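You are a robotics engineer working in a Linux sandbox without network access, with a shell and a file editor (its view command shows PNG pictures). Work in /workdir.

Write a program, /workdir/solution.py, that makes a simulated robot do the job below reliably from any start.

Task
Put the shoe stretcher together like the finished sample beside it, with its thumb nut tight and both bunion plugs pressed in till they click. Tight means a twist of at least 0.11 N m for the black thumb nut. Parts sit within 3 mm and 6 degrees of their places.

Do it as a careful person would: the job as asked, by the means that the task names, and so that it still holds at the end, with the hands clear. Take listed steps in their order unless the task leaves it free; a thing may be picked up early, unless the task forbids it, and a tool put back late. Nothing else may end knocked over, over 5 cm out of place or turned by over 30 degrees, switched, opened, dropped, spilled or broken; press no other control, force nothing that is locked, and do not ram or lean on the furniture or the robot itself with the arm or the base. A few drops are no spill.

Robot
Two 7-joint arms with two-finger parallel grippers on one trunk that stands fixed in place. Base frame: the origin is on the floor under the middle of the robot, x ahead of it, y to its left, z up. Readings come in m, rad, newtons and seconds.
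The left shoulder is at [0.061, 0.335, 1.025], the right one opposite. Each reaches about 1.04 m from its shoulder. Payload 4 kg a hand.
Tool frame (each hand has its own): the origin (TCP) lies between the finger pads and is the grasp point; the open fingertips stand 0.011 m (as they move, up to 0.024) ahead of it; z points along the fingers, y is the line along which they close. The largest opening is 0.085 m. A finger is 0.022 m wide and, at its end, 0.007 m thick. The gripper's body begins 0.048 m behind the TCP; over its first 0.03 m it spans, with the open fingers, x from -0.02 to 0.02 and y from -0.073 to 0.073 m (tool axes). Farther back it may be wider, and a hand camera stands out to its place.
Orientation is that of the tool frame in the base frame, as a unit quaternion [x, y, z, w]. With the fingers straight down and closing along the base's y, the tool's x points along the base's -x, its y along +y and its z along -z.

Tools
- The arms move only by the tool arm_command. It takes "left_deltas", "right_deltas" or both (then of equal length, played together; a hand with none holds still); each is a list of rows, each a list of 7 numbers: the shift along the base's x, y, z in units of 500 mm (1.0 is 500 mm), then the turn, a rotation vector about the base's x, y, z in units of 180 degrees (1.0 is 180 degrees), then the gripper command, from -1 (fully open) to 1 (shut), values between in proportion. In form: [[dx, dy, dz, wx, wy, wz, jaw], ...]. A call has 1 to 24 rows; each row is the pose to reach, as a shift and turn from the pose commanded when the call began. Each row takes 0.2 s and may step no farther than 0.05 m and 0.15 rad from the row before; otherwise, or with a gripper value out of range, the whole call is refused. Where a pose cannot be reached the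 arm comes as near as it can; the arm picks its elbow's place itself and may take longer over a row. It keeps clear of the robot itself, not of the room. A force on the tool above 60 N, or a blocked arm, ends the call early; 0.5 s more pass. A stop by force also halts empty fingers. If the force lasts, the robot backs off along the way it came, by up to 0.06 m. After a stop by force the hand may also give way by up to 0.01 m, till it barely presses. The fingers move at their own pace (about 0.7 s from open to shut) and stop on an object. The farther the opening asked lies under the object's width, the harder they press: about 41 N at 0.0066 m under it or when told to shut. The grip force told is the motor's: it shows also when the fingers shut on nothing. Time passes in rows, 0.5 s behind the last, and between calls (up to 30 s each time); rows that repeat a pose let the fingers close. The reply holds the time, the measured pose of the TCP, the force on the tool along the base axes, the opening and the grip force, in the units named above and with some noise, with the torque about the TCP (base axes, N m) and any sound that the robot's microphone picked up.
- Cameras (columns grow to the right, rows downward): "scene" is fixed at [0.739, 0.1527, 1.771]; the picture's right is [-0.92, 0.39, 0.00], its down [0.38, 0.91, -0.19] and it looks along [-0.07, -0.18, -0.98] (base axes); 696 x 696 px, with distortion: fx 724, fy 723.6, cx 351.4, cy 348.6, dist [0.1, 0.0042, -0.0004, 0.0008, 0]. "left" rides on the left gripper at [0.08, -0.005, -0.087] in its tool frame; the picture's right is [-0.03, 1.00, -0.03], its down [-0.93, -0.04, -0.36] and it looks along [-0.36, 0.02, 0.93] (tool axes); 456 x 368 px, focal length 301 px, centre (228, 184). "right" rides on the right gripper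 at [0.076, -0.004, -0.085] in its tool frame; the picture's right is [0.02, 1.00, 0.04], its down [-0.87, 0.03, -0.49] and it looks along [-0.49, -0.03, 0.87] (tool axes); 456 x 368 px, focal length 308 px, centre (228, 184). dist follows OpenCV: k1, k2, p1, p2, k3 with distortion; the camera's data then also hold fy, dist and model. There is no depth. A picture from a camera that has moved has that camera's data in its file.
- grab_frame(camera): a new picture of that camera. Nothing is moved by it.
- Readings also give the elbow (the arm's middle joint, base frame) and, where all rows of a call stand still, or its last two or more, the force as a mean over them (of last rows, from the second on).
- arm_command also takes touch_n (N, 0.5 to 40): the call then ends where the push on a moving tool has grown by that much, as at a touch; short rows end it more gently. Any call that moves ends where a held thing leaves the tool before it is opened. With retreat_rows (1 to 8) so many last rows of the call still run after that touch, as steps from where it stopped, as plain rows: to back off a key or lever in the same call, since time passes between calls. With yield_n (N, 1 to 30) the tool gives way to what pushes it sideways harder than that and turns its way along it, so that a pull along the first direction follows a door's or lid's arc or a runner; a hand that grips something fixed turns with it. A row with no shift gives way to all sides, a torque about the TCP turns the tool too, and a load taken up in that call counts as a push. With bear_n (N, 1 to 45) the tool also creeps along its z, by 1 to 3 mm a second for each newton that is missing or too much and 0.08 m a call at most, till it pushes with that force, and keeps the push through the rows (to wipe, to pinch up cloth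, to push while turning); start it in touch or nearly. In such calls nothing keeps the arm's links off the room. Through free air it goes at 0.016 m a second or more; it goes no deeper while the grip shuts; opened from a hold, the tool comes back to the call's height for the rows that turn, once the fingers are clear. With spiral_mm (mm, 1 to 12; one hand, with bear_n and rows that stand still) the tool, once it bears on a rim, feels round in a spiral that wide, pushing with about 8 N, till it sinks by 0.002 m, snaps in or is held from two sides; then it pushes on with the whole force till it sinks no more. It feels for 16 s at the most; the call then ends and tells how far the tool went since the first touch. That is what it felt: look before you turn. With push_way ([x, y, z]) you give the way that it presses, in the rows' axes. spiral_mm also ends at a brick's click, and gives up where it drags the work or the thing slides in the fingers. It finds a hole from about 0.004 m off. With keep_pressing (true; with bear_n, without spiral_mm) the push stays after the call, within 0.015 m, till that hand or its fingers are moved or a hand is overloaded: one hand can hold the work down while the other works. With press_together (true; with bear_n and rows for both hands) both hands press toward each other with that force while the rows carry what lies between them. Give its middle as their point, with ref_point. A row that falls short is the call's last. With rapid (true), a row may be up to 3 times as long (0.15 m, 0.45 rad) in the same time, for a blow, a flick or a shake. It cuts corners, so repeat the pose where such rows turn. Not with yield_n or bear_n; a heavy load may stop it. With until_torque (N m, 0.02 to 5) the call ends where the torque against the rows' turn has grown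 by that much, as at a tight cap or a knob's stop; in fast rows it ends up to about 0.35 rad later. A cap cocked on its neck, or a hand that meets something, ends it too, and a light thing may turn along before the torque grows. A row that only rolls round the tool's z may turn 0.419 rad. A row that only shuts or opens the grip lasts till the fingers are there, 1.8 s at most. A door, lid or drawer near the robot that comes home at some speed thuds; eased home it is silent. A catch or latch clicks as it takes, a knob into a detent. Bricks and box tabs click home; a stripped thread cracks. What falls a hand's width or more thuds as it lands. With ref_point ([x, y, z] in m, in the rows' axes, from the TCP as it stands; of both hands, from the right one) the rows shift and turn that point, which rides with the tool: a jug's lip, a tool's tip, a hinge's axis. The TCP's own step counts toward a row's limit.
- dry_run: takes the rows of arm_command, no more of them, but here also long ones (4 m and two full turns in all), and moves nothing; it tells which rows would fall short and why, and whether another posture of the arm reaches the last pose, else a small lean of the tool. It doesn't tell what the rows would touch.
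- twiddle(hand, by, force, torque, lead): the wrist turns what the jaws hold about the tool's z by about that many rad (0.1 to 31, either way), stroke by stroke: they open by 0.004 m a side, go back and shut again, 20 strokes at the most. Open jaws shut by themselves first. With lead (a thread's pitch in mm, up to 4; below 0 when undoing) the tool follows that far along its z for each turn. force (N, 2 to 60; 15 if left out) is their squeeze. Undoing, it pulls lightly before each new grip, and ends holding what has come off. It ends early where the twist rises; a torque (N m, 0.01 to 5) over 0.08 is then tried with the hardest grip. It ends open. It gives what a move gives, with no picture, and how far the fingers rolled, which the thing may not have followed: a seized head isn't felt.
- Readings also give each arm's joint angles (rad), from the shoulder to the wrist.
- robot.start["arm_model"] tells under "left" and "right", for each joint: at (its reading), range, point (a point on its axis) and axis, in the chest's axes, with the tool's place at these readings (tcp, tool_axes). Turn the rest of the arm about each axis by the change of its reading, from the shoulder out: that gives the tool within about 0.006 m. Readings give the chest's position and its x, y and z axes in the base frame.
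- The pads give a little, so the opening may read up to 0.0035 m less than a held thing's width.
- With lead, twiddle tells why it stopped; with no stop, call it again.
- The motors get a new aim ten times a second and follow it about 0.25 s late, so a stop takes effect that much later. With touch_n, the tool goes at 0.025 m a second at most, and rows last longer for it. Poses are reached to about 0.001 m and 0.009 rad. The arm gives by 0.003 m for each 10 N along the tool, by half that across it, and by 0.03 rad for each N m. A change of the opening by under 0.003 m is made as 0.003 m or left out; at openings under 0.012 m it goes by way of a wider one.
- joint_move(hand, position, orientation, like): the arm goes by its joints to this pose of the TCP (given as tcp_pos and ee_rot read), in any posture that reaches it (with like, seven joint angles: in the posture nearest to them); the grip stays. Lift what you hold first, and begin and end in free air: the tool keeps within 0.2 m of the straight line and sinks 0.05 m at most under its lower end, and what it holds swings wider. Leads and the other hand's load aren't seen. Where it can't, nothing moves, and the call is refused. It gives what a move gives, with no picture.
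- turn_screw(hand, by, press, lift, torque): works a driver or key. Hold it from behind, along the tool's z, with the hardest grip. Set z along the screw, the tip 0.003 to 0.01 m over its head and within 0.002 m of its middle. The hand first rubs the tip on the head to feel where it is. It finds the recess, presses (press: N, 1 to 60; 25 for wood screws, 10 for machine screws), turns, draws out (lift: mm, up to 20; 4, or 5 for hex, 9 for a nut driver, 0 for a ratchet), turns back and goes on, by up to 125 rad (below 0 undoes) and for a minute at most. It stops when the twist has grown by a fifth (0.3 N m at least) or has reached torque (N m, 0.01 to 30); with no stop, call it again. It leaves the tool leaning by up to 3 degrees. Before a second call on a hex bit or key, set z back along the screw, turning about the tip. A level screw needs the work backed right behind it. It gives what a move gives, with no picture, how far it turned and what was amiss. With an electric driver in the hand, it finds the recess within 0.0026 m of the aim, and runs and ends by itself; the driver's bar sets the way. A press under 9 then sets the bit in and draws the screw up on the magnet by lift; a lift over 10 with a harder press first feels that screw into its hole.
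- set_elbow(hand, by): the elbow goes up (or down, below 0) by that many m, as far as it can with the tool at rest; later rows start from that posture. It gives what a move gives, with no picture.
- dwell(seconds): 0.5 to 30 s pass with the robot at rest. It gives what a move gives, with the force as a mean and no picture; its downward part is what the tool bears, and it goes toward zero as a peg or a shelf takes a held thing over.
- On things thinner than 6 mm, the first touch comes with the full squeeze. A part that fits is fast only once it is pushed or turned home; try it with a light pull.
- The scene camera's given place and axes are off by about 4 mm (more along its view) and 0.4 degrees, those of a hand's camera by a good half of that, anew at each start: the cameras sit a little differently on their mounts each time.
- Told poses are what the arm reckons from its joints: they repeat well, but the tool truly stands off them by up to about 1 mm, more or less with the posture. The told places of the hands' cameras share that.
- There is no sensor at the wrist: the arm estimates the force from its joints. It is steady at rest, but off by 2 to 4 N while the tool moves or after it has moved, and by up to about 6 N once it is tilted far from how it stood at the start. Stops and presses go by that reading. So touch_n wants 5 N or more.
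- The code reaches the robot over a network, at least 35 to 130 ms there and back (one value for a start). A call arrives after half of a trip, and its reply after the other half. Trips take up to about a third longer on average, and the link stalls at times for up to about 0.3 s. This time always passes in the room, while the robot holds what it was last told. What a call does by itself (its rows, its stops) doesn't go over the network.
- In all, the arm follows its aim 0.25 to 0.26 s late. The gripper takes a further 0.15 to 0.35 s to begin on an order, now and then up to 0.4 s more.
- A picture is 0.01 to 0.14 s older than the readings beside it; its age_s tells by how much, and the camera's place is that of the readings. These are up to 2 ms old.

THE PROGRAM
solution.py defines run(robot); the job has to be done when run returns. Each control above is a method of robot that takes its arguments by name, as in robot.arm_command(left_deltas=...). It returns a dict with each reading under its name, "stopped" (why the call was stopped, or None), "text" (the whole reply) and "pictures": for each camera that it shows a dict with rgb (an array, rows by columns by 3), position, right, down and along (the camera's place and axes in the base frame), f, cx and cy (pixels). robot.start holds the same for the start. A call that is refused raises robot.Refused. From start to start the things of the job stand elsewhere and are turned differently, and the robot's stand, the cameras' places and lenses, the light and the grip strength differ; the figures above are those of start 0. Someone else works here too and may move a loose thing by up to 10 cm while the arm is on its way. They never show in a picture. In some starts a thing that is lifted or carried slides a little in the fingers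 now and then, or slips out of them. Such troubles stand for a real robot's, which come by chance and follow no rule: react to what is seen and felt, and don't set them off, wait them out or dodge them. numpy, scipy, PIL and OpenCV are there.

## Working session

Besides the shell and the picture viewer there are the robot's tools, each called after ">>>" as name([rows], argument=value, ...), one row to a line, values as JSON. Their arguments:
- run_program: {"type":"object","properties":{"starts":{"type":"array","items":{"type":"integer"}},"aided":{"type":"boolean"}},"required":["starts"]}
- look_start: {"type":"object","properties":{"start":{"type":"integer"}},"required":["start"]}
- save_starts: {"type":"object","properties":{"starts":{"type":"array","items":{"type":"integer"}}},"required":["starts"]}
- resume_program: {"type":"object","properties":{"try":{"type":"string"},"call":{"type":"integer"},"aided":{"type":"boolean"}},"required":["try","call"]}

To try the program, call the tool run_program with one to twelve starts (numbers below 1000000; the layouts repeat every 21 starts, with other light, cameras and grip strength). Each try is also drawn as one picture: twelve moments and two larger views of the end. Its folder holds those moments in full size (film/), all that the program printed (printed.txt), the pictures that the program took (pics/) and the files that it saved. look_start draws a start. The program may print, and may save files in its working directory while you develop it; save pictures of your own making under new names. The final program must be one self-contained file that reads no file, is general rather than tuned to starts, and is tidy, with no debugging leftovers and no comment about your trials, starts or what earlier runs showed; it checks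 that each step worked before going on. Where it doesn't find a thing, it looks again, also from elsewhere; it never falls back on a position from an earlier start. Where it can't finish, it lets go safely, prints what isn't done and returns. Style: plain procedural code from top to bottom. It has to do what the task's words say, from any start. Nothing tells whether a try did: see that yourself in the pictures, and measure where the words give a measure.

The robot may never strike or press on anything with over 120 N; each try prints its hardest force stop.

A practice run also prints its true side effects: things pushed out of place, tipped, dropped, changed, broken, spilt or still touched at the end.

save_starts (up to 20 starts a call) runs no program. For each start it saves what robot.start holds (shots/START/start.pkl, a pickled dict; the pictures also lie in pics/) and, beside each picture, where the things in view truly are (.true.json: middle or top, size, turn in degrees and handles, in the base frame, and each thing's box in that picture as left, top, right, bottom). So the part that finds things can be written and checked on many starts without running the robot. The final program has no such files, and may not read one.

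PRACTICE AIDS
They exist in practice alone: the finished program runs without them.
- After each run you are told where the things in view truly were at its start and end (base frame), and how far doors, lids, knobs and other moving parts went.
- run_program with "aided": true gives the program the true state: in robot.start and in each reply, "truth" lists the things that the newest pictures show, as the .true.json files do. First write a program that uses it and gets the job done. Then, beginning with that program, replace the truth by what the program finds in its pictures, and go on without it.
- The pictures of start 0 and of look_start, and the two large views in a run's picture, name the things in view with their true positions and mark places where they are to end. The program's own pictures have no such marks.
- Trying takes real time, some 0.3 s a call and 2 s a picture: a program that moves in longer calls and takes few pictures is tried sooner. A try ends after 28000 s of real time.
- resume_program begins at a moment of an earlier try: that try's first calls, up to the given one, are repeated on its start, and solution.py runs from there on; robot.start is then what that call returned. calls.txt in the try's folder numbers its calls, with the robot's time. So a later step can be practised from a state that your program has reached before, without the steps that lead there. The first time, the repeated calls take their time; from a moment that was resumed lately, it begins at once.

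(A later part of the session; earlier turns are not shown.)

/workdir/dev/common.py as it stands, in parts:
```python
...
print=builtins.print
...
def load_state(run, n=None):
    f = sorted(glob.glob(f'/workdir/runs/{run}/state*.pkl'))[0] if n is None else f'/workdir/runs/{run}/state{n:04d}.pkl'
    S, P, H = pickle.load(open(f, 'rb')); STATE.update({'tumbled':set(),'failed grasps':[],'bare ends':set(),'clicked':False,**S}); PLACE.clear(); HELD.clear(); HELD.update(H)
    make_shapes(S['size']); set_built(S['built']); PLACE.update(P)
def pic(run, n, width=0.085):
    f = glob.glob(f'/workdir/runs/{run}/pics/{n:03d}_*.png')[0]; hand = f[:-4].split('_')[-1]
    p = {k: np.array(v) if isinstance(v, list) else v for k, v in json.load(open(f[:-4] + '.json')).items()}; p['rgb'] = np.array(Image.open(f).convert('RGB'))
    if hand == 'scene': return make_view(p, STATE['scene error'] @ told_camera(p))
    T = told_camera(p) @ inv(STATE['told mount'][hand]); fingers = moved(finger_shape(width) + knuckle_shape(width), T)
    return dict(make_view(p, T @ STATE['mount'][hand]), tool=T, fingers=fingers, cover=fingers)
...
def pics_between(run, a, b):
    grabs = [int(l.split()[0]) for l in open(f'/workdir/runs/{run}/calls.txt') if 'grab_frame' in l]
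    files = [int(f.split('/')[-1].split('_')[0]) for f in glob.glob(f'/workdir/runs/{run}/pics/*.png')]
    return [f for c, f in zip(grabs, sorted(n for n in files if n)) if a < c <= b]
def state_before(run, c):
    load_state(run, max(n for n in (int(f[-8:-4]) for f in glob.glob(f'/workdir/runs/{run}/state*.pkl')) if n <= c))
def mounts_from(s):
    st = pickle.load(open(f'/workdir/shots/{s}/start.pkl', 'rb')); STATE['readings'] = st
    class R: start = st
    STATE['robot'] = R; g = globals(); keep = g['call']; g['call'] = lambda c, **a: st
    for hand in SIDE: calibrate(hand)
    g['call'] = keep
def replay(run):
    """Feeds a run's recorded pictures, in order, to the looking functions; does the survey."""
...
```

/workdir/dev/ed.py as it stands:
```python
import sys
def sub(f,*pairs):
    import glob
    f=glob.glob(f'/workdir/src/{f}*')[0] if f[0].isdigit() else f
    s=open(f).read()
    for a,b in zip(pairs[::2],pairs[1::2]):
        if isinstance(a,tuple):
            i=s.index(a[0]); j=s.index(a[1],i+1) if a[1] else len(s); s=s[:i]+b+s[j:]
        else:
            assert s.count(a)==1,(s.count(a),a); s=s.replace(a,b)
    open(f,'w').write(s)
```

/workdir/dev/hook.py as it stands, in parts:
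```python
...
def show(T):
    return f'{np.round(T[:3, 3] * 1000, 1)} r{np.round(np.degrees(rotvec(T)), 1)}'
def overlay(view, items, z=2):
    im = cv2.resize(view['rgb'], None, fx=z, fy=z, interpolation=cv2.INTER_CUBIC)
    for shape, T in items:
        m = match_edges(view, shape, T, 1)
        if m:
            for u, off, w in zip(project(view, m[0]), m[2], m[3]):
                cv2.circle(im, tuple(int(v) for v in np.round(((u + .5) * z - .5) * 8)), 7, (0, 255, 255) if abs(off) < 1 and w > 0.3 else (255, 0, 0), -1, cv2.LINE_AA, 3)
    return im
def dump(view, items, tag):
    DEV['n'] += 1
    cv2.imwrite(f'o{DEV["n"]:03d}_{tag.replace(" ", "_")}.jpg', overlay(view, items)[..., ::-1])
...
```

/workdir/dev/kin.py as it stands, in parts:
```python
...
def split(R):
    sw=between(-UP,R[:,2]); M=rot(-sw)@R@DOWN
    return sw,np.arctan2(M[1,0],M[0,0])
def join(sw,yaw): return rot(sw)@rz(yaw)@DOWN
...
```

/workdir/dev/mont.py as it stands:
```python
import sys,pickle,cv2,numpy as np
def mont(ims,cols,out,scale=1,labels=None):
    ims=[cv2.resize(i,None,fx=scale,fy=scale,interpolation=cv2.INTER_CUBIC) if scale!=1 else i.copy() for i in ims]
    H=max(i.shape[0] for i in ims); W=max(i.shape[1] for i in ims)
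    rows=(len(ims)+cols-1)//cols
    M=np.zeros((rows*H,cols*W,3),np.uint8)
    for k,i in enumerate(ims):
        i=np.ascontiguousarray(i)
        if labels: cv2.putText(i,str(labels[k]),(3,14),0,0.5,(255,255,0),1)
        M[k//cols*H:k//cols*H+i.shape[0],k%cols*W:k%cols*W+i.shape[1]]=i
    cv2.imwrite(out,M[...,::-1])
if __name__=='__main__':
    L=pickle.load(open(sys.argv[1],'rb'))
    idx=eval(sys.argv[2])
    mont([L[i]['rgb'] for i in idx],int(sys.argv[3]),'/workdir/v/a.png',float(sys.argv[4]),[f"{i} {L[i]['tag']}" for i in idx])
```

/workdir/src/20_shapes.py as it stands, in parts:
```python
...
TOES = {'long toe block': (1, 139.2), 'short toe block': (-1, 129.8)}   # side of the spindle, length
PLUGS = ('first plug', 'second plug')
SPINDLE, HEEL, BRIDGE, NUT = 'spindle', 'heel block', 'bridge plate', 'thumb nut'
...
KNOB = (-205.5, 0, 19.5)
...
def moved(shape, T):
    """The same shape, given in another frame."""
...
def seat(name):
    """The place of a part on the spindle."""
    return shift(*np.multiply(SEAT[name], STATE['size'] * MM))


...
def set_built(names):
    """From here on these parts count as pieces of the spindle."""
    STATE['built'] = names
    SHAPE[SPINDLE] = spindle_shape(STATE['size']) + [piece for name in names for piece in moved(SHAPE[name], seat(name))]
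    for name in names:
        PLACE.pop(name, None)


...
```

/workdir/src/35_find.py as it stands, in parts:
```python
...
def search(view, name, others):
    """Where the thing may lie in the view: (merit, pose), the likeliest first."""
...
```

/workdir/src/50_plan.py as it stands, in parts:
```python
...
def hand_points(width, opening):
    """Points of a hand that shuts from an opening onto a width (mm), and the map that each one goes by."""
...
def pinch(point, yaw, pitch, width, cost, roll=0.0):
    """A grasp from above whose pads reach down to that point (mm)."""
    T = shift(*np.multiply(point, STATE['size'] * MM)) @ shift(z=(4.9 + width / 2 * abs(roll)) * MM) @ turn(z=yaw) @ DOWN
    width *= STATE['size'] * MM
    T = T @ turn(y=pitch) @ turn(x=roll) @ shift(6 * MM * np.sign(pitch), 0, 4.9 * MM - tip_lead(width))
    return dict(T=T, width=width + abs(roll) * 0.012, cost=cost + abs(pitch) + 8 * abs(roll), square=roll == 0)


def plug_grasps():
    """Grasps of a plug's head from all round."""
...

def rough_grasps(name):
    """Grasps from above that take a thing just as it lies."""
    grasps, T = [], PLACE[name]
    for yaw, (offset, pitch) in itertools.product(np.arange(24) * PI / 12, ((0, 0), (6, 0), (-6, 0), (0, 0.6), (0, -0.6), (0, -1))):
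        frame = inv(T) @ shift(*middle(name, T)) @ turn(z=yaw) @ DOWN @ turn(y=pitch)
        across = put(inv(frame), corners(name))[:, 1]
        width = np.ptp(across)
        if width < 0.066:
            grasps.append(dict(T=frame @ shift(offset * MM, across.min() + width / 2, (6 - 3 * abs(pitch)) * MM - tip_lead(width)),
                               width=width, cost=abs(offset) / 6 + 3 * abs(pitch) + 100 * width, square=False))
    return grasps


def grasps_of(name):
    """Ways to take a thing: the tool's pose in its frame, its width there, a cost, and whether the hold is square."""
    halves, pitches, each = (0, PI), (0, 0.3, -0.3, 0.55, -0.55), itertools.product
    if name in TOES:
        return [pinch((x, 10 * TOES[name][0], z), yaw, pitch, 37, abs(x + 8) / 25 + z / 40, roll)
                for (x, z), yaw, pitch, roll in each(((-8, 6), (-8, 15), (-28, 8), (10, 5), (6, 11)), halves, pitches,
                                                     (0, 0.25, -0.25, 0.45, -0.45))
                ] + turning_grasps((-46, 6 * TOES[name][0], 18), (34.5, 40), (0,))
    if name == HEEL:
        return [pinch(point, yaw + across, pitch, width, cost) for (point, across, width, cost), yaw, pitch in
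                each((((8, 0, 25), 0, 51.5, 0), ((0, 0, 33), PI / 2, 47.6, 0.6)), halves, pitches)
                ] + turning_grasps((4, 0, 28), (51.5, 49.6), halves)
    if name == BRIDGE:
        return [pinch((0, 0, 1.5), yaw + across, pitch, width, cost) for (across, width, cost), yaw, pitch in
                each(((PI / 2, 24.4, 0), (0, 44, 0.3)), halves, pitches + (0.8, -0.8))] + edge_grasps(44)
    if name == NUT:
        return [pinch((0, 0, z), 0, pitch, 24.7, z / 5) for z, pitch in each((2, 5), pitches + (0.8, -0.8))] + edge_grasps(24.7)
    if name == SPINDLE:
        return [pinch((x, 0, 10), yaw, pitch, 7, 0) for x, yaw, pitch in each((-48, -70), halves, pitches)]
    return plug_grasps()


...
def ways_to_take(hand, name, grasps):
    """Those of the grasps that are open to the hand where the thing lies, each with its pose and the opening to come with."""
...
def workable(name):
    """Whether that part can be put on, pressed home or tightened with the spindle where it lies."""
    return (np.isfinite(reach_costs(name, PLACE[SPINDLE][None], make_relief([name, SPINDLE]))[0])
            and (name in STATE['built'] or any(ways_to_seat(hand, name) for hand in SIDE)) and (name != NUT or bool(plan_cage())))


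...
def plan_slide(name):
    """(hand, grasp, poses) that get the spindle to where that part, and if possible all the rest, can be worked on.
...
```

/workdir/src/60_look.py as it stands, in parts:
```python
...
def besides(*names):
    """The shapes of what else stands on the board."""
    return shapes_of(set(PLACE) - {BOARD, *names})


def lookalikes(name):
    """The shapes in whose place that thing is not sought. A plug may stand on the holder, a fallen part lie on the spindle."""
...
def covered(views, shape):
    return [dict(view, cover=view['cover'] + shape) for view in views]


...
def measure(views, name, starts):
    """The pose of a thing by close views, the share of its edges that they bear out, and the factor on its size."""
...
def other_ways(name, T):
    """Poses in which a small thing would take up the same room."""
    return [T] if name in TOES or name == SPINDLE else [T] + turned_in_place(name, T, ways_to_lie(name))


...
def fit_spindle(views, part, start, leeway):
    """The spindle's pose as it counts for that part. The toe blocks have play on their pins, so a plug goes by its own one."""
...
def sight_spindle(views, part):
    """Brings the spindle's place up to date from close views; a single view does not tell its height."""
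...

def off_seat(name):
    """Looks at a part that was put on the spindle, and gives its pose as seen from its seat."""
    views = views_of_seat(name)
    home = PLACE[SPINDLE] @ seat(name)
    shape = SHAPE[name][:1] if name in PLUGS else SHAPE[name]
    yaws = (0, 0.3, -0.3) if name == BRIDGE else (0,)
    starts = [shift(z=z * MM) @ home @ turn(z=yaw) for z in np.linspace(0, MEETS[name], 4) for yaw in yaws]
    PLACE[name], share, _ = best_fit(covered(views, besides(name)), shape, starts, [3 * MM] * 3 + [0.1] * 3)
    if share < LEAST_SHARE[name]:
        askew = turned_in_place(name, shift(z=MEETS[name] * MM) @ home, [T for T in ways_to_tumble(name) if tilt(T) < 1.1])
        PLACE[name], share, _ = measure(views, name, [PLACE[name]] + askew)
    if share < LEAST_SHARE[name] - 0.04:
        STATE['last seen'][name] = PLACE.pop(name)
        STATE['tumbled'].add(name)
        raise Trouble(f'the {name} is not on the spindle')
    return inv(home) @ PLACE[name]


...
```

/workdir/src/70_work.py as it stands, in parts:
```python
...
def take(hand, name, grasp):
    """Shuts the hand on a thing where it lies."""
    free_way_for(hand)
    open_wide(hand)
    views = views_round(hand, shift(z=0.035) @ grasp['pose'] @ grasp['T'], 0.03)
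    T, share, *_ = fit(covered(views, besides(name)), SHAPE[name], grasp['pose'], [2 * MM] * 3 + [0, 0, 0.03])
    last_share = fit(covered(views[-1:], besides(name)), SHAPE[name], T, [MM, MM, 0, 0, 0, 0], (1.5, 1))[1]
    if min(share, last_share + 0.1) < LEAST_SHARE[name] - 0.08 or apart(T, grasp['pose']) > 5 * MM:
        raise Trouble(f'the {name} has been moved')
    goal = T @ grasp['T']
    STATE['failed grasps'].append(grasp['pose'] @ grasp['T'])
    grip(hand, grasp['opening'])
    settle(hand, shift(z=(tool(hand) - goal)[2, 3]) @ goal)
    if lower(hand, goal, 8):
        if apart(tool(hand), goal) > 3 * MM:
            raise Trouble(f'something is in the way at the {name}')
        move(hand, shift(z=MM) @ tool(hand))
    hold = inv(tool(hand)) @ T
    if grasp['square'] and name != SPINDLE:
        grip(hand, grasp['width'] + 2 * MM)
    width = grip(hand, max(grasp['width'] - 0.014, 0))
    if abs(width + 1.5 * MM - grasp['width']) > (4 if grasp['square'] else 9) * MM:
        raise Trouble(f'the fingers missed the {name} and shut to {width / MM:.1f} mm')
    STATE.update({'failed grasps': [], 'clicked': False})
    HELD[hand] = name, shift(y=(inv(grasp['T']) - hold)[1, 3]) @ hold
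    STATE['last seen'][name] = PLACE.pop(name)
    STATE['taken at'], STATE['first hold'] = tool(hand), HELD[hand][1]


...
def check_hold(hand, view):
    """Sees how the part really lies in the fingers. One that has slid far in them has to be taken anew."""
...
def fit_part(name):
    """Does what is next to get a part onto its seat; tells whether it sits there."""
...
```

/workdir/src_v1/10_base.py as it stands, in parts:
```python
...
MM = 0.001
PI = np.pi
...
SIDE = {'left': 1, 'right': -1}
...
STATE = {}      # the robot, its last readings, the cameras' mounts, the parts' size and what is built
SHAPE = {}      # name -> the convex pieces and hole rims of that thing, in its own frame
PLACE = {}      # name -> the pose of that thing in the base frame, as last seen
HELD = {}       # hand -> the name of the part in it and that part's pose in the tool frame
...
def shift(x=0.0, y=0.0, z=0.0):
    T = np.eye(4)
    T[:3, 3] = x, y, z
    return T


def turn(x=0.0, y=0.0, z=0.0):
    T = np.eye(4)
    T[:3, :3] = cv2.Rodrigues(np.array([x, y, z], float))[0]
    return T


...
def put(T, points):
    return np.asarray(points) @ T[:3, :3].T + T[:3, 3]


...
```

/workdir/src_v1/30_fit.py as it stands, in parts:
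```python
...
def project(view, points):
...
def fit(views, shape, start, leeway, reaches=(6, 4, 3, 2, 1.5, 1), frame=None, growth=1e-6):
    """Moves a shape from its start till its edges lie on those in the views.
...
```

```bash
cd /workdir && nproc && ls dev && ls runs | grep -c "03[01]_" && python3 - <<'E'
exec(open('dev/ed.py').read())
sub('50', """def rough_grasps(name):""", '''def rod_grasps():
    """Grasps of the spindle's round rod that keep the hand off the rest of the work."""
    grasps, points = [], hand_points(12, 20)[0]
    for x, roll, yaw, pitch in itertools.product((-48, -70, -124, -171), (0, 0.3, -0.3, 0.6, -0.6), (0, PI), (0, 0.4, -0.4)):
        grasp = pinch((0, 0, -9.5), yaw, pitch, 7, 2 * abs(roll) + abs(x + 60) / 100)
        grasp['T'] = shift(*np.multiply((x, 0, KNOB[2]), STATE['size'] * MM)) @ turn(x=roll) @ grasp['T']
        low = np.insert(put(grasp['T'], points[points[:, 2] > -0.09]), 3, 1, 1)
        if all((low @ piece['planes'].T).max(1).min() > MM for piece in SHAPE[SPINDLE] if 'planes' in piece):
            grasps.append(grasp)
    return grasps


def rough_grasps(name):''',
"""    if name == SPINDLE:
        return [pinch((x, 0, 10), yaw, pitch, 7, 0) for x, yaw, pitch in each((-48, -70), halves, pitches)]
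    return plug_grasps()
""", """    return rod_grasps() if name == SPINDLE else plug_grasps()
""")
E
cat > /tmp/t6.py <<'E'
exec(open('/workdir/dev/common.py').read())
load_state('037_start620007',130); name='long toe block'
t=time.time(); print(len(rod_grasps()),time.time()-t)
print(workable(name), {h:len(ways_to_take(h,SPINDLE,grasps_of(SPINDLE))) for h in SIDE})
t=time.time(); p=plan_slide(name); print(time.time()-t, p and (p[0],show(p[1]['T']),len(p[2]),show(p[2][-1])))
set_built([*TOES,HEEL,BRIDGE,NUT]); t=time.time(); g=rod_grasps(); print(len(g),time.time()-t)
E
python3 /tmp/t6.py
```

```text
2
askew.py
awkward.py
base0.py
cal.pkl
col.py
common.py
ed.py
exp1.py
exp2.py
exp3.py
exp4.py
exp5.py
exp6.py
expbase.py
fitfinger.py
fitfinger2.py
fx.pkl
g.py
holds.py
hook.py
kin.py
l.sh
lint.py
log.sh
m.py
mont.py
nutfit.py
r1.py
r2.py
r3.py
r4.py
r5.py
r6.py
r7.py
r8.py
rect.py
s.sh
shapes.py
shapes2.py
shapes3.py
shares.py
slides.py
t1.py
t2.py
t3.py
t4.py
t4.sh
t5.py
t6.py
trace.py
vis0.py
24
120 0.10151791572570801
False {'left': 26, 'right': 0}
2.7192471027374268 ('left', '[-71.7  -4.4  34.2] r[-162.8    0.     0. ]', 21, '[700.8 335.7 730.8] r[  0.   -0.  -75.7]')
88 0.1958160400390625
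```

```bash
cd /workdir && python3 - <<'E'
exec(open('/workdir/dev/common.py').read())
run='037_start620008'
files = sorted((int(f.split('/')[-1].split('_')[0]), f[:-4].split('_')[-1][0]) for f in glob.glob(f'/workdir/runs/{run}/pics/*.png'))
print(' '.join(f'{n}{c}' for n,c in files if n<900))
E
grep -n twiddle runs/037_start620008/calls.txt
```

```text
0l 0r 0s 2l 5r 6s 7s 10r 12r 14r 17s 18s 19s 20s 22r 25r 27r 30r 33r 36r 57s 60r 63r 65r 68r 70r 72r 83r 85r 89r 91r 95r 101r 108r 110r 113r 115s 119r 122r 124r 129r 131r 133r 149s 152r 154r 156r 161r 163r 165r 167r 170r 174r 193s 196r 198r 200r 203s 205r 208l 210l 212l 215l 220r 225l 227l 229l 231l 234r 237s 239r 241r 243r 246s 248r 250r 252r 255r 257r 259r 270r 272r 276r 279r 282r 286r 292r 295r 298r 300s 302l 304l 306l 308l 310l 312l 324l 327l 329l 331l 334l 340l 347l 349l 352l 355s 358l 360l 362l 364l 366l 368l 379l 382l 384l 386l 389l 395l 401r 405r 407r 409s 413l 415l 417l 422r 424r 426r 438r 441r 445r 448r 451r 457r 462r 464r 467r 469s 471r 474r 476r 480l 482l 484l 491r 493r 495r 518r 520r 523r 525r 527r 529r 532s 536l 538l 540l 543l 545l 547l 564s 568l 570l 572l 577r 579r 581r 592r 596r 599r 602r 605r 612r 618r 620r 623r 625r 627r 629r 652r 654r 658r 661s 664l 666l 668l 670l 672l 674l 694s 698l 700l 702l 704l 706l 708l 719l 722l 725l 728l 731l 737l 745r 748r 750r 753s 755r 759l 761l 763l 766l 771r 775l 777l 779l 781l 784r 788r 790r 794l 799r 806l 812r 814r 816r 819s 821r 824l 826l 828l 831l 836r 840l 842l 844l 846l 849r 852r 854r 859l 864r 871l 874l 876l 879l 882l 886s 889l 891l 893l 895l 897l
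461:461 957.3 s twiddle
462:462 1016.8 s twiddle
463:463 1070.6 s twiddle
```

```bash
cd /workdir && python3 - <<'E'
exec(open('/workdir/dev/common.py').read())
run='037_start620008'
ns=[694,702,708,719,722,728,731,737,745,753]
fs=[glob.glob(f'runs/{run}/pics/{n:03d}_*.png')[0] for n in ns]
ims=[cv2.resize(np.array(Image.open(f).convert('RGB')),(456,368)) for f in fs]
mont(ims,4,'v/a.png',0.85,[str(n) for n in ns])
E
```

```text
(no output)
```

View /workdir/v/a.png

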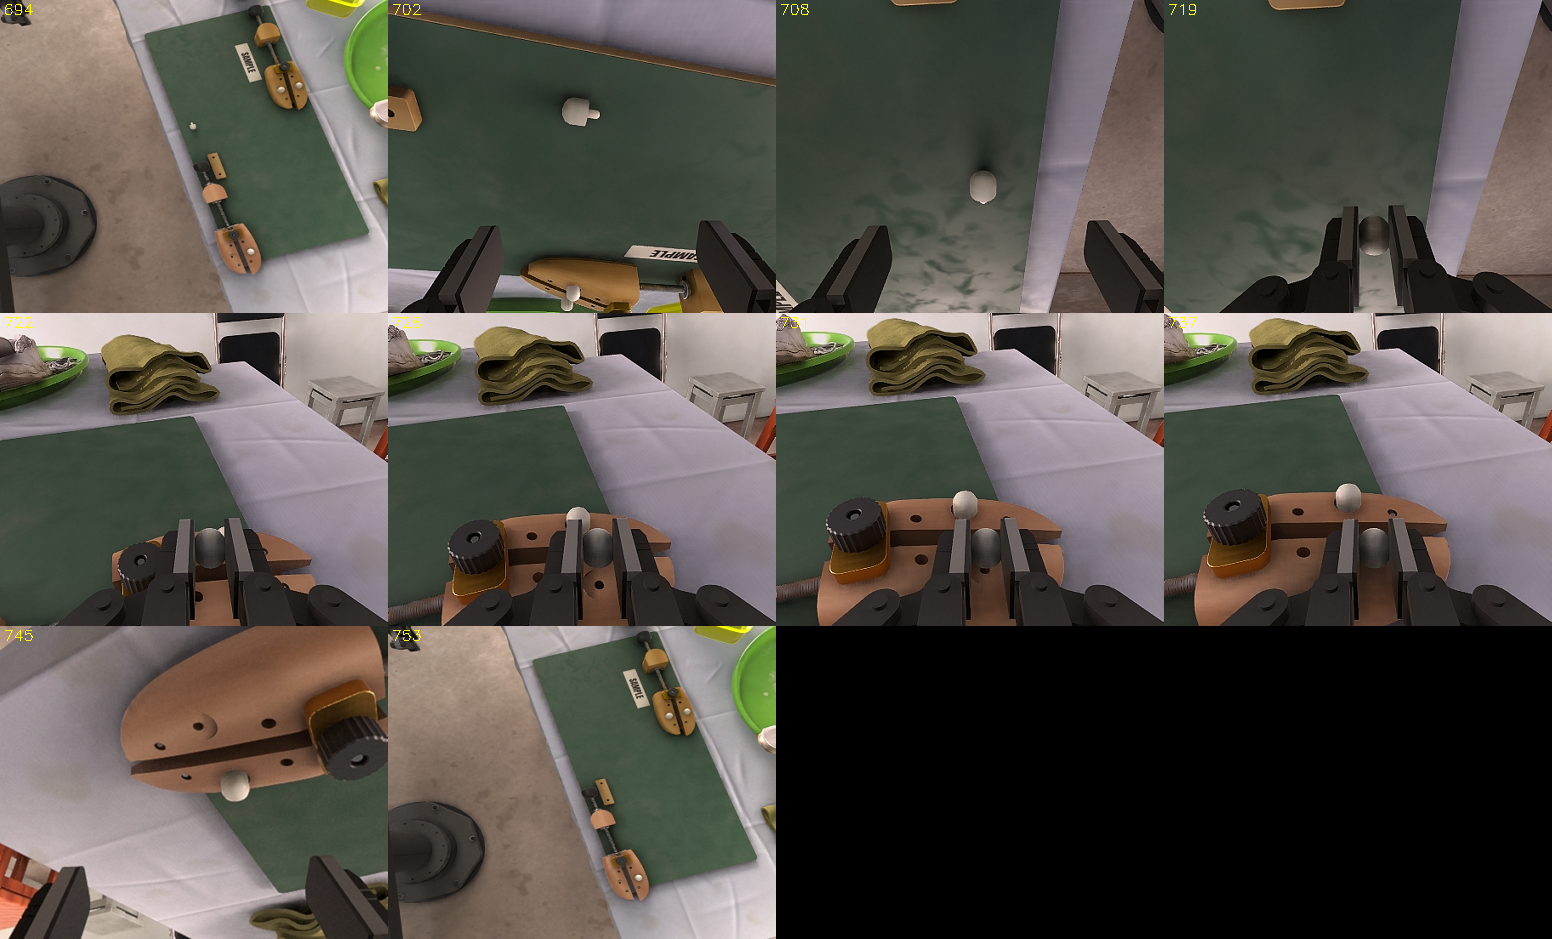

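```bash
cd /workdir && cat > /tmp/t7.py <<'E'
exec(open('/workdir/dev/common.py').read())
run='037_start620008'
try: replay(run)
except AssertionError as e: print(e)
for n in PLACE: print(n,show(PLACE[n]))
pickle.dump(({k: v for k, v in STATE.items() if k not in ('robot', 'readings')}, PLACE, HELD), open(f'runs/{run}/state0016.pkl','wb'))
set_built([*TOES,HEEL,BRIDGE,NUT,PLUGS[0]]); name=PLUGS[1]; PLACE.pop(name)
S=shift(.69,-.085,PLACE[SPINDLE][2,3])@turn(z=np.radians(-81))@shift(.0617*STATE['size'])
vs=[pic(run,n) for n in (745,748,750)]
PLACE[SPINDLE]=S; sight_spindle(vs,NUT); sight_spindle(vs,name); print('right sees',show(PLACE[SPINDLE]),STATE['size'])
vs=[pic(run,n) for n in (698,700,702)]
r=search(vs[-1],name,lookalikes(name))[0][1]
T,sh,_=measure(vs,name,other_ways(name,r)); print(show(T),sh)
vs=[pic(run,n) for n in (704,706,708)]
T,sh,*_=fit(vs,SHAPE[name],T,[2*MM]*3+[0,0,.03]); print(show(T),sh)
T2,sh,*_=fit(vs,SHAPE[name],T,[2*MM]*3+[.1,.1,.1]); print(show(T2),sh)
v=pic(run,719,.0135); hold=inv(shift(z=-.02)@v['tool'])@T; print('hold',show(hold),hold[:3,2])
HELD['left']=name,hold; STATE['first hold']=hold
pickle.dump(({k: v for k, v in STATE.items() if k not in ('robot', 'readings')}, PLACE, HELD), open(f'runs/{run}/state0700.pkl','wb'))
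E
python3 /tmp/t7.py; cat > /tmp/t8.py <<'E'
exec(open('/workdir/dev/common.py').read())
run='037_start620008'; load_state(run,700); name=PLUGS[1]; hand='left'
def lk(n):
    v=pic(run,n,.0135); return dict(v,cover=v['fingers']+moved(SHAPE[name],v['tool']@HELD[hand][1]))
ims=[]
for ns in ([722,725,728],[731],[737]):
    vs=[lk(n) for n in ns]; check_hold(hand,vs[-1]); sight_spindle(vs,name); v=vs[-1]
    P=v['tool']@HELD[hand][1]; E=inv(PLACE[SPINDLE]@seat(name))@P
    print(ns,show(PLACE[SPINDLE]),show(HELD[hand][1]),'miss',E[:3,3]*1e3,E[:3,2],'tool',show(v['tool']), fit_spindle(vs,name,PLACE[SPINDLE],[0]*6)[1])
    u=project(v,P[:3,3])*4; o=overlay(dict(v,cover=v['fingers']),[(SHAPE[name],P),(SHAPE['short toe block'],PLACE[SPINDLE]@seat('short toe block')),(SHAPE[name],PLACE[SPINDLE]@seat(PLUGS[0]))],4)
    ims.append(o[-700:,250:1500])
mont(ims[1:],1,'v/a.png',0.9)
E
python3 /tmp/t8.py;  sed -n '655,700p' runs/037_start620008/calls.txt | tr '\n' ';'
```

```text
board [811.7 151.4 724.7] r[ -0.    0.  -83.6]
spindle [ 682.6 -149.5  724.7] r[ -0.   -0.  -86.7]
sample [916.4 307.8 724.7] r[ -0.   -0.  -83.7]
label [848.2 364.1 724.7] r[ -0.   -0.  -83.7]
long toe block [ 759.1 -151.   724.7] r[  0.    0.  -86.3]
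short toe block [ 885.2 -132.1  724.7] r[-0.  0. 52.]
heel block [687.6 349.  724.7] r[  0.   -0.  116.1]
holder [706.6  54.9 724.7] r[  0.   -0.  -83.5]
bridge plate [662.2 271.9 724.7] r[  0.    0.  154.4]
thumb nut [616.2 235.6 713.1] r[  0.   -0.  -84.7]
first plug [730.2  77.6 732.6] r[ 70.8  68.3 -70.8]
second plug [629.1 113.8 727. ] r[-119. -135.   -0.]
right sees [ 699.4 -146.9  727.3] r[ -0.  -0. -81.] 1.0155696713574236
[668.1 189.5 732.6] r[ 65.6  71.2 -63.4] 0.9449026305965111
[668.5 190.3 732. ] r[ 65.6  71.2 -63.4] 0.9530162542638644
[668.4 190.4 731.9] r[ 65.5  71.6 -63.3] 0.9528976553803558
hold [-10.1   0.5  22.3] r[-142.     2.2 -109.1] [ 0.9662 -0.0025 -0.2577]
[722, 725, 728] [ 697.5 -146.2  726.2] r[ -0.   -0.  -79.8] [-10.1   0.2  22.3] r[-142.     2.2 -109.1] miss [-0.0535  0.3341 24.9269] [0.0015 0.0009 1.    ] tool [ 667.3 -205.5  797.3] r[139.9  -7.5 107.4] 0.6564689968126239
[731] [ 697.1 -147.8  726.2] r[ -0.   -0.  -80.6] [-10.1   0.2  22.3] r[-142.     2.2 -109.1] miss [-0.7449  0.9146 11.8578] [-0.0069  0.003   1.    ] tool [ 666.5 -206.4  784.3] r[140.3  -5.4 107.7] 0.5880349627178576
[737] [ 697.5 -147.9  726.2] r[ -0.   -0.  -80.9] [-10.    0.2  22.3] r[-142.     2.2 -109.1] miss [1.0987 0.7262 5.3008] [-0.0045 -0.0054  1.    ] tool [ 666.6 -208.1  777.5] r[139.6  -6.6 108. ] 0.615817337232674
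655 1384.3 s grab_frame;656 1385.6 s arm_command;657 1385.6 s grab_frame;658 1392.3 s arm_command;659 1392.4 s grab_frame;660 1393.8 s arm_command;661 1393.9 s grab_frame;662 1394.9 s arm_command;663 1395.0 s grab_frame;664 1397.1 s arm_command;665 1398.0 s arm_command;666 1399.0 s arm_command;667 1400.0 s arm_command;668 1400.9 s arm_command;669 1405.1 s arm_command;670 1406.7 s arm_command;671 1408.2 s arm_command;672 1409.4 s arm_command;673 1411.1 s arm_command;674 1411.2 s grab_frame;675 1416.4 s arm_command;676 1417.6 s arm_command;677 1417.7 s grab_frame;678 1419.1 s arm_command;679 1420.1 s arm_command;680 1420.2 s grab_frame;681 1421.2 s arm_command;682 1422.4 s arm_command;683 1422.4 s grab_frame;684 1423.9 s arm_command;685 1425.7 s arm_command;686 1425.8 s grab_frame;687 1426.8 s arm_command;688 1427.8 s arm_command;689 1428.7 s arm_command;690 1429.7 s arm_command;691 1432.1 s arm_command;692 1432.2 s grab_frame;693 1433.8 s arm_command;694 1435.7 s arm_command;695 1437.0 s arm_command;696 1442.4 s arm_command;697 1445.3 s arm_command;698 1449.0 s arm_command;699 1449.0 s grab_frame;700 1454.5 s arm_command;
```

View /workdir/v/a.png

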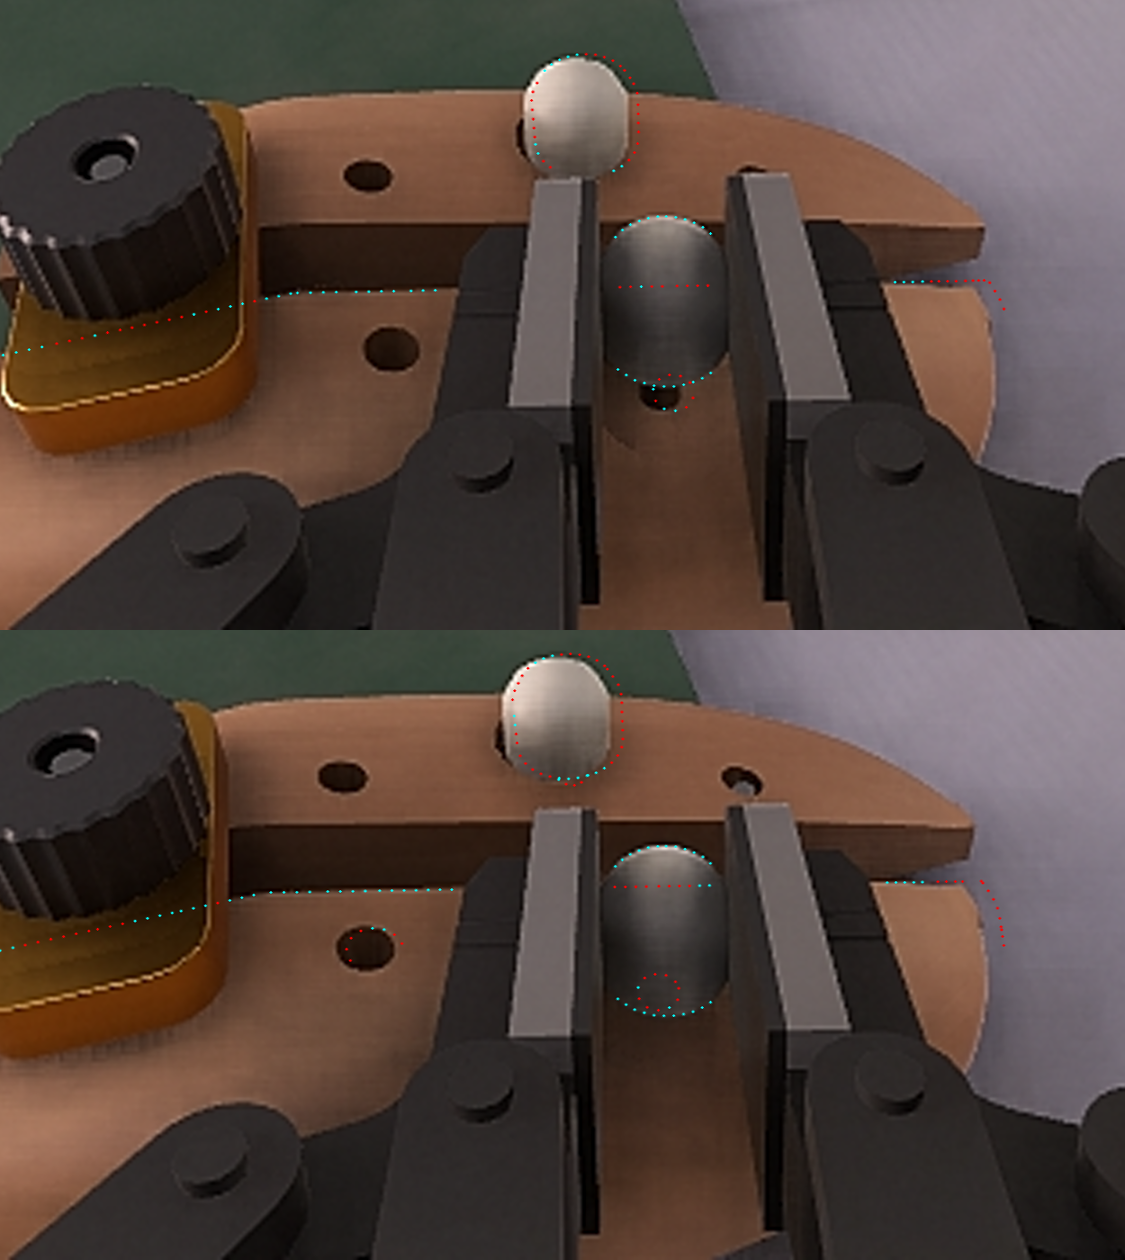

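```bash
cd /workdir && cat > /tmp/stat.py <<'E'
import re,glob,numpy as np
rows=[]
for f in sorted(glob.glob('runs/0[23]*/dev.txt')):
    if int(f[5:8])<27: continue
    L=open(f).read().split('\n')
    for i,l in enumerate(L):
        if re.match(r'\s*put_on\(\w+',l):
            name=[x for x in L[:i] if x.startswith('fit_part(')][-1]
            if 'plug' not in name: continue
            ms=[];off=None
            for x in L[i+1:i+90]:
                if x.strip().startswith('miss'): ms.append([float(v) for v in re.findall(r'-?\d+\.\d*',x)])
                if 'off_seat ->' in x: off=re.findall(r'-?\d+\.\d*',x)[:6]; break
                if 'RAISED' in x: break
            if off: rows.append((f[5:-8],ms,[float(v) for v in off]))
print(len(rows))
d=np.array([np.hypot(*np.subtract(r[1][1],r[1][0])[:2]) for r in rows]); print('drift',np.percentile(d,[50,75,90,95,100]))
d=np.array([np.hypot(*r[1][1][:2]) for r in rows]); print('2nd',np.percentile(d,[50,75,90,95,100]))
print('tries',np.bincount([len(r[1])//2 for r in rows]))
for r in sorted(rows,key=lambda r:-np.hypot(*r[1][-1][:2]))[:16]: print(r[0],r[1][1:],r[2])
print(np.percentile([r[1][-1][2] for r in rows],[0,5,25,50,75,95,100]))
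E
python3 /tmp/stat.py
```

```text
80
drift [1.1531829  1.49078757 1.80360578 1.97809594 2.94108823]
2nd [0.41828732 0.60827625 0.82047153 1.20579807 1.71172428]
tries [ 0 75  5]
035_start511010 [[-1.0, -0.8, 11.0], [-1.2, -0.3, 4.8]] [-0.2, -0.0, 5.8, 0.2, -0.8, 0.4]
030_start300014 [[-0.1, 0.4, 11.5], [-1.0, 0.5, 4.2]] [-0.2, -0.1, 4.5, 0.1, -0.4, 0.0]
032_start300010 [[0.2, 0.3, 11.6], [-0.9, -0.5, 6.1]] [-0.2, 0.3, 5.7, -1.4, -0.1, -0.1]
030_start300007 [[0.3, 1.2, 11.7], [0.9, -0.4, 8.5]] [-0.0, -0.1, 7.1, 0.6, 1.0, -0.2]
031_start300022 [[0.3, -0.3, 12.0], [0.1, -1.0, 8.0], [-0.0, -0.4, 11.6], [0.2, -0.9, 7.7]] [-0.2, 0.1, 6.2, -1.0, -0.4, -0.3]
030_start300010 [[0.4, 0.2, 12.1], [-0.7, -0.6, 5.7]] [-0.0, 0.1, 5.3, -0.0, -0.2, 0.3]
031_start300016 [[-0.9, -0.9, 12.2], [-0.9, 0.1, 6.4]] [0.0, 0.3, 5.1, -1.0, -1.4, 0.6]
031_start300016 [[-0.1, 0.2, 11.5], [-0.9, 0.1, 4.2]] [-0.1, 0.1, 4.5, 0.5, 0.7, 0.0]
031_start300031 [[-0.1, -0.1, 11.5], [0.7, -0.5, 6.3]] [0.1, -0.0, 4.7, -0.1, -0.1, -0.4]
035_start511010 [[0.1, 0.3, 11.4], [0.7, -0.5, 6.3]] [-0.2, 0.2, 5.3, -0.4, -0.4, -0.4]
030_start300010 [[0.8, -0.1, 12.4], [0.1, -0.8, 4.6]] [-0.4, -0.1, 4.8, -0.4, 0.6, 0.0]
031_start300021 [[0.4, 0.2, 12.0], [-0.1, -0.8, 6.9]] [0.0, 0.0, 6.5, -0.8, -0.4, -0.3]
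030_start300014 [[-0.5, -0.0, 12.0], [0.6, 0.5, 7.9]] [-0.2, -0.1, 6.9, -0.8, -0.5, -0.3]
032_start300010 [[0.2, -0.0, 11.6], [0.6, -0.5, 6.5]] [-0.1, 0.0, 4.8, 0.1, 2.2, -0.3]
031_start300015 [[-0.6, -0.1, 12.2], [0.7, -0.3, 8.9]] [-0.2, -0.1, 8.0, 0.2, -1.1, 0.1]
035_start511003 [[0.3, -0.6, 11.6], [-0.7, 0.3, 4.0]] [-0.5, -0.1, 3.5, -0.8, 1.9, -0.1]
[2.1   3.99  5.275 6.5   7.425 8.215 8.9  ]
```

```bash
cd /workdir && cat > dev/plugs.py <<'E'
exec(open('/workdir/dev/common.py').read())
def pose(s):
    v=[float(x) for x in re.findall(r'-?\d+\.\d*',s)]; return shift(*np.array(v[:3])*MM)@turn(*np.radians(v[3:6]))
cases=[]
for f in sorted(glob.glob('/workdir/runs/0[234]*/dev.txt')):
    run=f.split('/')[-2]
    if int(run[:3])<27: continue
    L=open(f).read().split('\n')
    for i,l in enumerate(L):
        if re.match(r'\s*put_on\(\w+',l):
            fp=[x for x in L[:i] if x.startswith('fit_part(')][-1]; name=fp[9:fp.index(')')]
            if 'plug' not in name: continue
            end=[x for x in L[i+1:i+90] if 'off_seat(' in x or 'RAISED' in x][0]
            if 'RAISED' in end: continue
            a,b=(int(re.search(r'#(\d+)',x).group(1)) for x in (l,end))
            cases.append((run,name,l.split('(')[1].split(',')[0],inv(pose(l[l.index('G<'):])),a,pics_between(run,a,b)))
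cases.append(('037_start620008',PLUGS[1],'left',pose('-10.1 0.5 22.3 -142. 2.2 -109.1'),700,[719,722,725,728,731,737]))
def evaluate(case):
    run,name,hand,hold,a,ns=case
    state_before(run,a); PLACE.pop(name,None); HELD[hand]=name,hold; STATE['first hold']=hold
    def lk(n):
        v=pic(run,n,.0135); return dict(v,cover=v['fingers']+moved(SHAPE[name],v['tool']@HELD[hand][1]))
    check_hold(hand,lk(ns[0])); vs=[lk(n) for n in ns[1:]]
    k=next(i for i in range(1,len(vs)) if vs[i]['tool'][2,3]<vs[i-1]['tool'][2,3]-4*MM and norm((vs[i]['tool']-vs[i-1]['tool'])[:2,3])<8*MM)
    out=[]
    for group in [vs[:k]]+[[v] for v in vs[k:]]:
        check_hold(hand,group[-1]); sight_spindle(group,name); S=PLACE[SPINDLE]@seat(name)
        out.append((S,(inv(S)@group[-1]['tool']@HELD[hand][1])[:3,3]/MM,fit_spindle(covered(group,besides(SPINDLE)),name,PLACE[SPINDLE],[0]*6)[1]))
    return np.r_[(inv(out[0][0])@out[1][0])[:2,3]/MM,out[-1][1],min(o[2] for o in out),abs(hold[2,2]),np.sign(hold[0,2])]
def report(tag):
    R=[]
    for c in cases:
        try: R.append(evaluate(c))
        except (Trouble,StopIteration) as t: print(c[0],repr(t)); R.append(np.zeros(8))
    R=np.array(R); q=[50,75,90,95,100]
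    print(tag,'drift',np.percentile(norm(R[:-1,:2],axis=1),q).round(2),R[:-1,:2].std(0).round(2),'final',np.percentile(norm(R[:-1,2:4],axis=1),q).round(2),R[:-1,2:4].mean(0).round(2),R[:-1,2:4].std(0).round(2),'share',np.percentile(R[:,5],[0,50]).round(2),'bad case',R[-1].round(2)); return R
E
cat > /tmp/t9.py <<'E'
exec(open('/workdir/dev/plugs.py').read())
def variant(yaw,reaches,full):
    def fs(views, part, start, leeway):
        own = list(TOES)[PLUGS.index(part)]
        rest=[piece for o in STATE['built'] if o!=own and (full or o in TOES) for piece in moved(SHAPE[o], start @ seat(o))]
        T, share, *_ = fit(covered(views, rest), SHAPE[own], start @ seat(own), np.maximum(leeway, [0, 0, 0, 0, 0, yaw]), reaches)
        return T @ inv(seat(own)), share
    globals()['fit_spindle']=fs
if sys.argv[1]=='0':
    report('old'); variant(0.02,(5,3,2,1.5,1,1),True); report('cover')
else:
    variant(0.0,(5,3,2,1.5,1,1),True); report('cover, stiff yaw'); variant(0.0,(3,2,1.5,1,1),True); report('cover, stiff yaw, short')
E
(python3 /tmp/t9.py 0 > /tmp/o0 2>&1 & python3 /tmp/t9.py 1 > /tmp/o1 2>&1; wait); cat /tmp/o0 /tmp/o1
```

```text
old drift [0.22 0.3  0.47 0.52 0.72] [0.2 0.2] final [0.42 0.58 0.89 1.24 1.82] [-0.05  0.03] [0.48 0.33] share [0.55 0.7 ] bad case [ 1.13 -1.5   1.11  0.72  5.3   0.59  0.26  1.  ]
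cover drift [0.24 0.31 0.46 0.52 0.7 ] [0.21 0.2 ] final [0.42 0.55 0.86 0.98 1.92] [-0.06  0.03] [0.45 0.33] share [0.54 0.9 ] bad case [ 1.69 -0.59  0.7   0.11  4.84  0.68  0.26  1.  ]
cover, stiff yaw drift [0.2  0.3  0.42 0.48 0.52] [0.2  0.16] final [0.4  0.57 0.88 1.11 2.  ] [-0.09  0.05] [0.48 0.3 ] share [0.56 0.89] bad case [ 1.65 -0.96  0.73  0.31  4.84  0.61  0.26  1.  ]
cover, stiff yaw, short drift [0.2  0.29 0.43 0.48 0.53] [0.2  0.16] final [0.4  0.57 0.9  1.11 1.74] [-0.09  0.05] [0.47 0.3 ] share [0.57 0.89] bad case [ 1.22 -0.87  0.95 -0.09  5.25  0.64  0.26  1.  ]
```

```bash
cd /workdir && cat > /tmp/t10.py <<'E'
import sys; sys.argv=['','2']
exec(open('/tmp/t9.py').read().split('if sys.argv')[0])
variant(0.0,(3,2,1.5,1,1),True)
_s=sight_spindle; ims=[]
def sight_spindle(vs,name):
    before=PLACE[SPINDLE]; _s(vs,name); own='short toe block'
    W=fit(vs,SHAPE[SPINDLE],before,[2*MM,2*MM,1.5*MM*(len(vs)>1),0,0,.005])
    print(show(PLACE[SPINDLE]@seat(name)),'whole',show(W[0]@seat(name)),W[1])
    rest=[piece for o in STATE['built'] if o!=own for piece in moved(SHAPE[o], PLACE[SPINDLE] @ seat(o))]
    for v in covered(vs,rest): ims.append(overlay(v,[(SHAPE[own],PLACE[SPINDLE]@seat(own))],3)[-520:,100:1200])
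print(evaluate(cases[-1]))
mont(ims,2,'v/a.png',0.75)
E
python3 /tmp/t10.py
```

```text
[ 685.8 -207.7  757. ] r[ -0.   -0.  -79.7] whole [ 686.4 -207.8  754.9] r[ -0.   -0.  -80.9] 0.678076138187007
[ 685.2 -209.   757. ] r[ -0.   -0.  -79.7] whole [ 684.5 -209.2  757. ] r[ -0.  -0. -80.] 0.563250926462819
[ 685.5 -209.1  757. ] r[ -0.   -0.  -79.7] whole [ 684.8 -209.2  757. ] r[ -0.  -0. -80.] 0.5569515744045852
[ 1.2178 -0.8748  0.9502 -0.0901  5.2491  0.6409  0.2577  1.    ]
```

View /workdir/v/a.png

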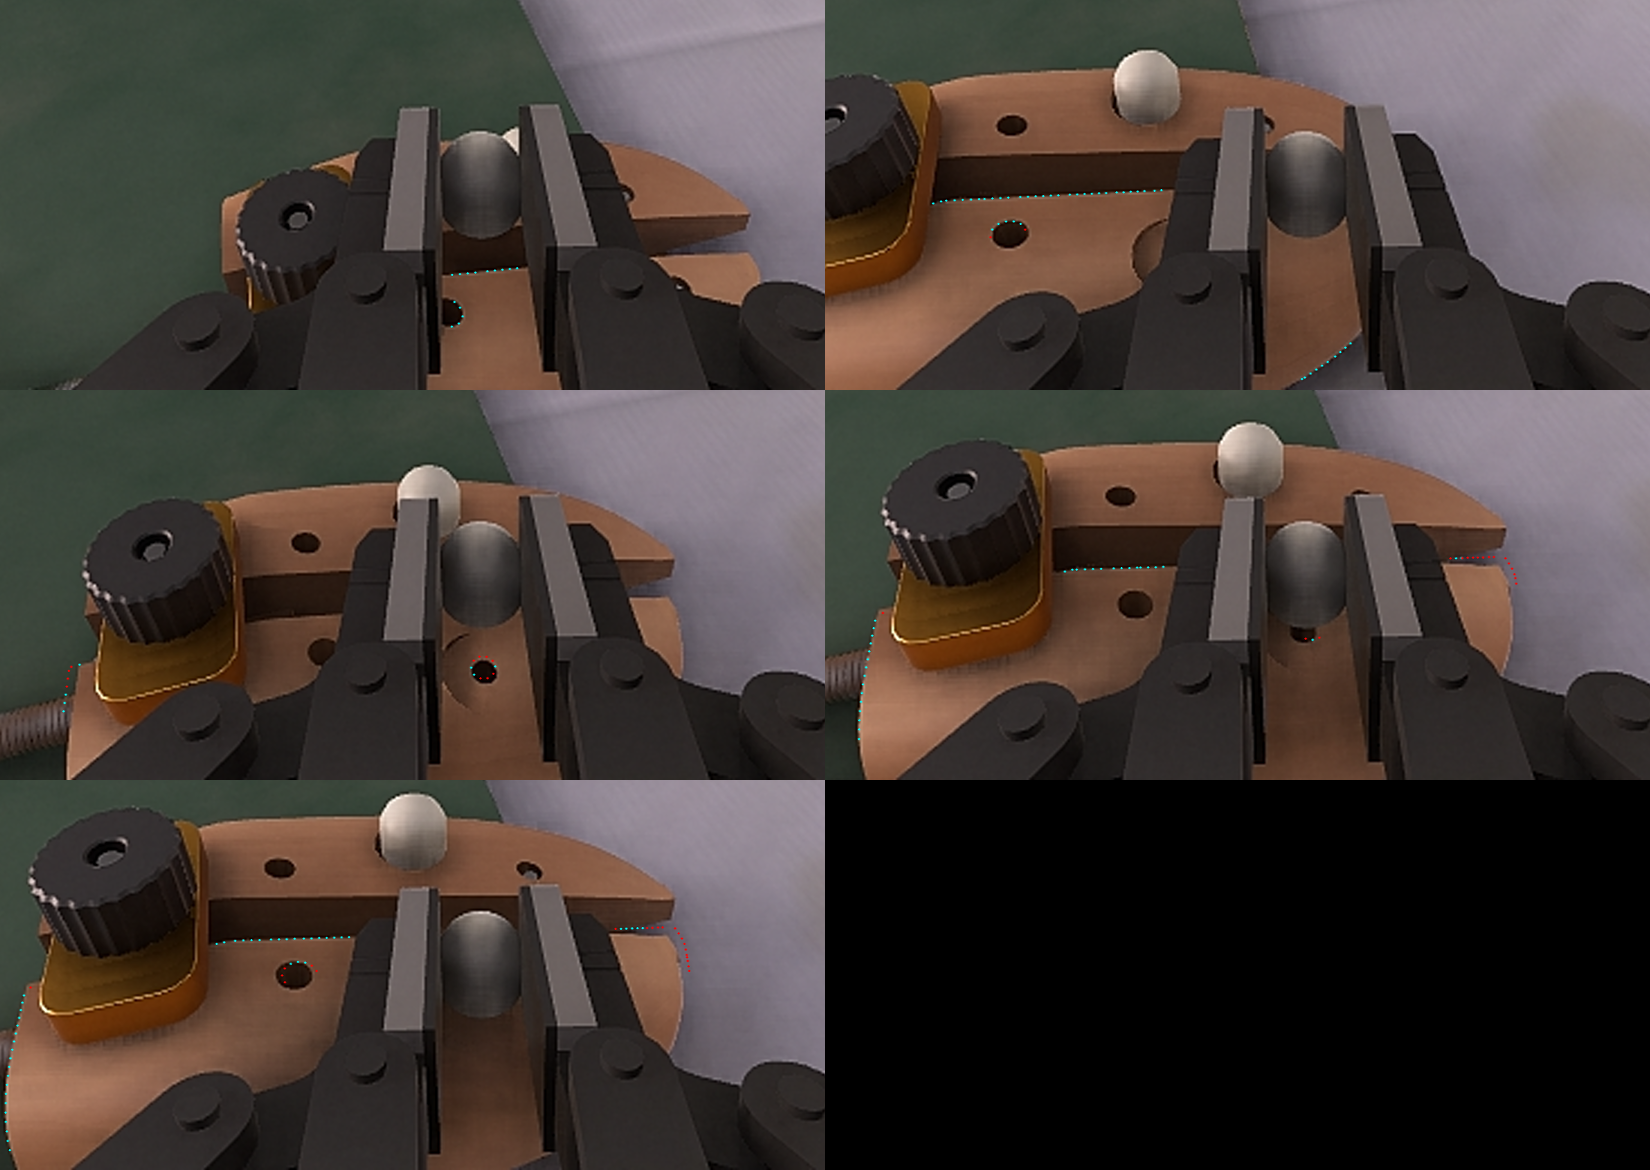

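```bash
cd /workdir && cat > /tmp/t9.py <<'E'
exec(open('/workdir/dev/plugs.py').read())
def variant(lee,reaches,single_whole=True):
    def fs(views, part, start, leeway):
        own = list(TOES)[PLUGS.index(part)]
        W,share=fit(views, SHAPE[SPINDLE], start, leeway, (8, 5, 3, 2, 1.5, 1, 1))[:2]
        if lee is None: return W,share
        if not single_whole and len(views)==1: W=start
        rest=[piece for o in STATE['built'] if o!=own for piece in moved(SHAPE[o], W @ seat(o))]
        T, *_ = fit(covered(views, rest), SHAPE[own], W @ seat(own), np.minimum(leeway,lee), reaches)
        return T @ inv(seat(own)), share
    globals()['fit_spindle']=fs
if sys.argv[1]=='0':
    variant(None,None); report('whole only')
    variant([MM,MM,0,0,0,.02],(3,2,1.5,1,1)); report('whole, own')
elif sys.argv[1]=='1':
    variant([MM,MM,0,0,0,.02],(3,2,1.5,1,1),False); report('whole in multi, own')
    variant([MM,MM,.3*MM,0,0,.02],(3,2,1.5,1,1),False); report('whole in multi, own with some z')
E
(python3 /tmp/t9.py 0 > /tmp/o0 2>&1 & python3 /tmp/t9.py 1 > /tmp/o1 2>&1; wait); cat /tmp/o0 /tmp/o1
```

```text
Still running in the background as job /tmp/bash_jobs.1000/1f8b555e75f3 (pid 12543).
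```

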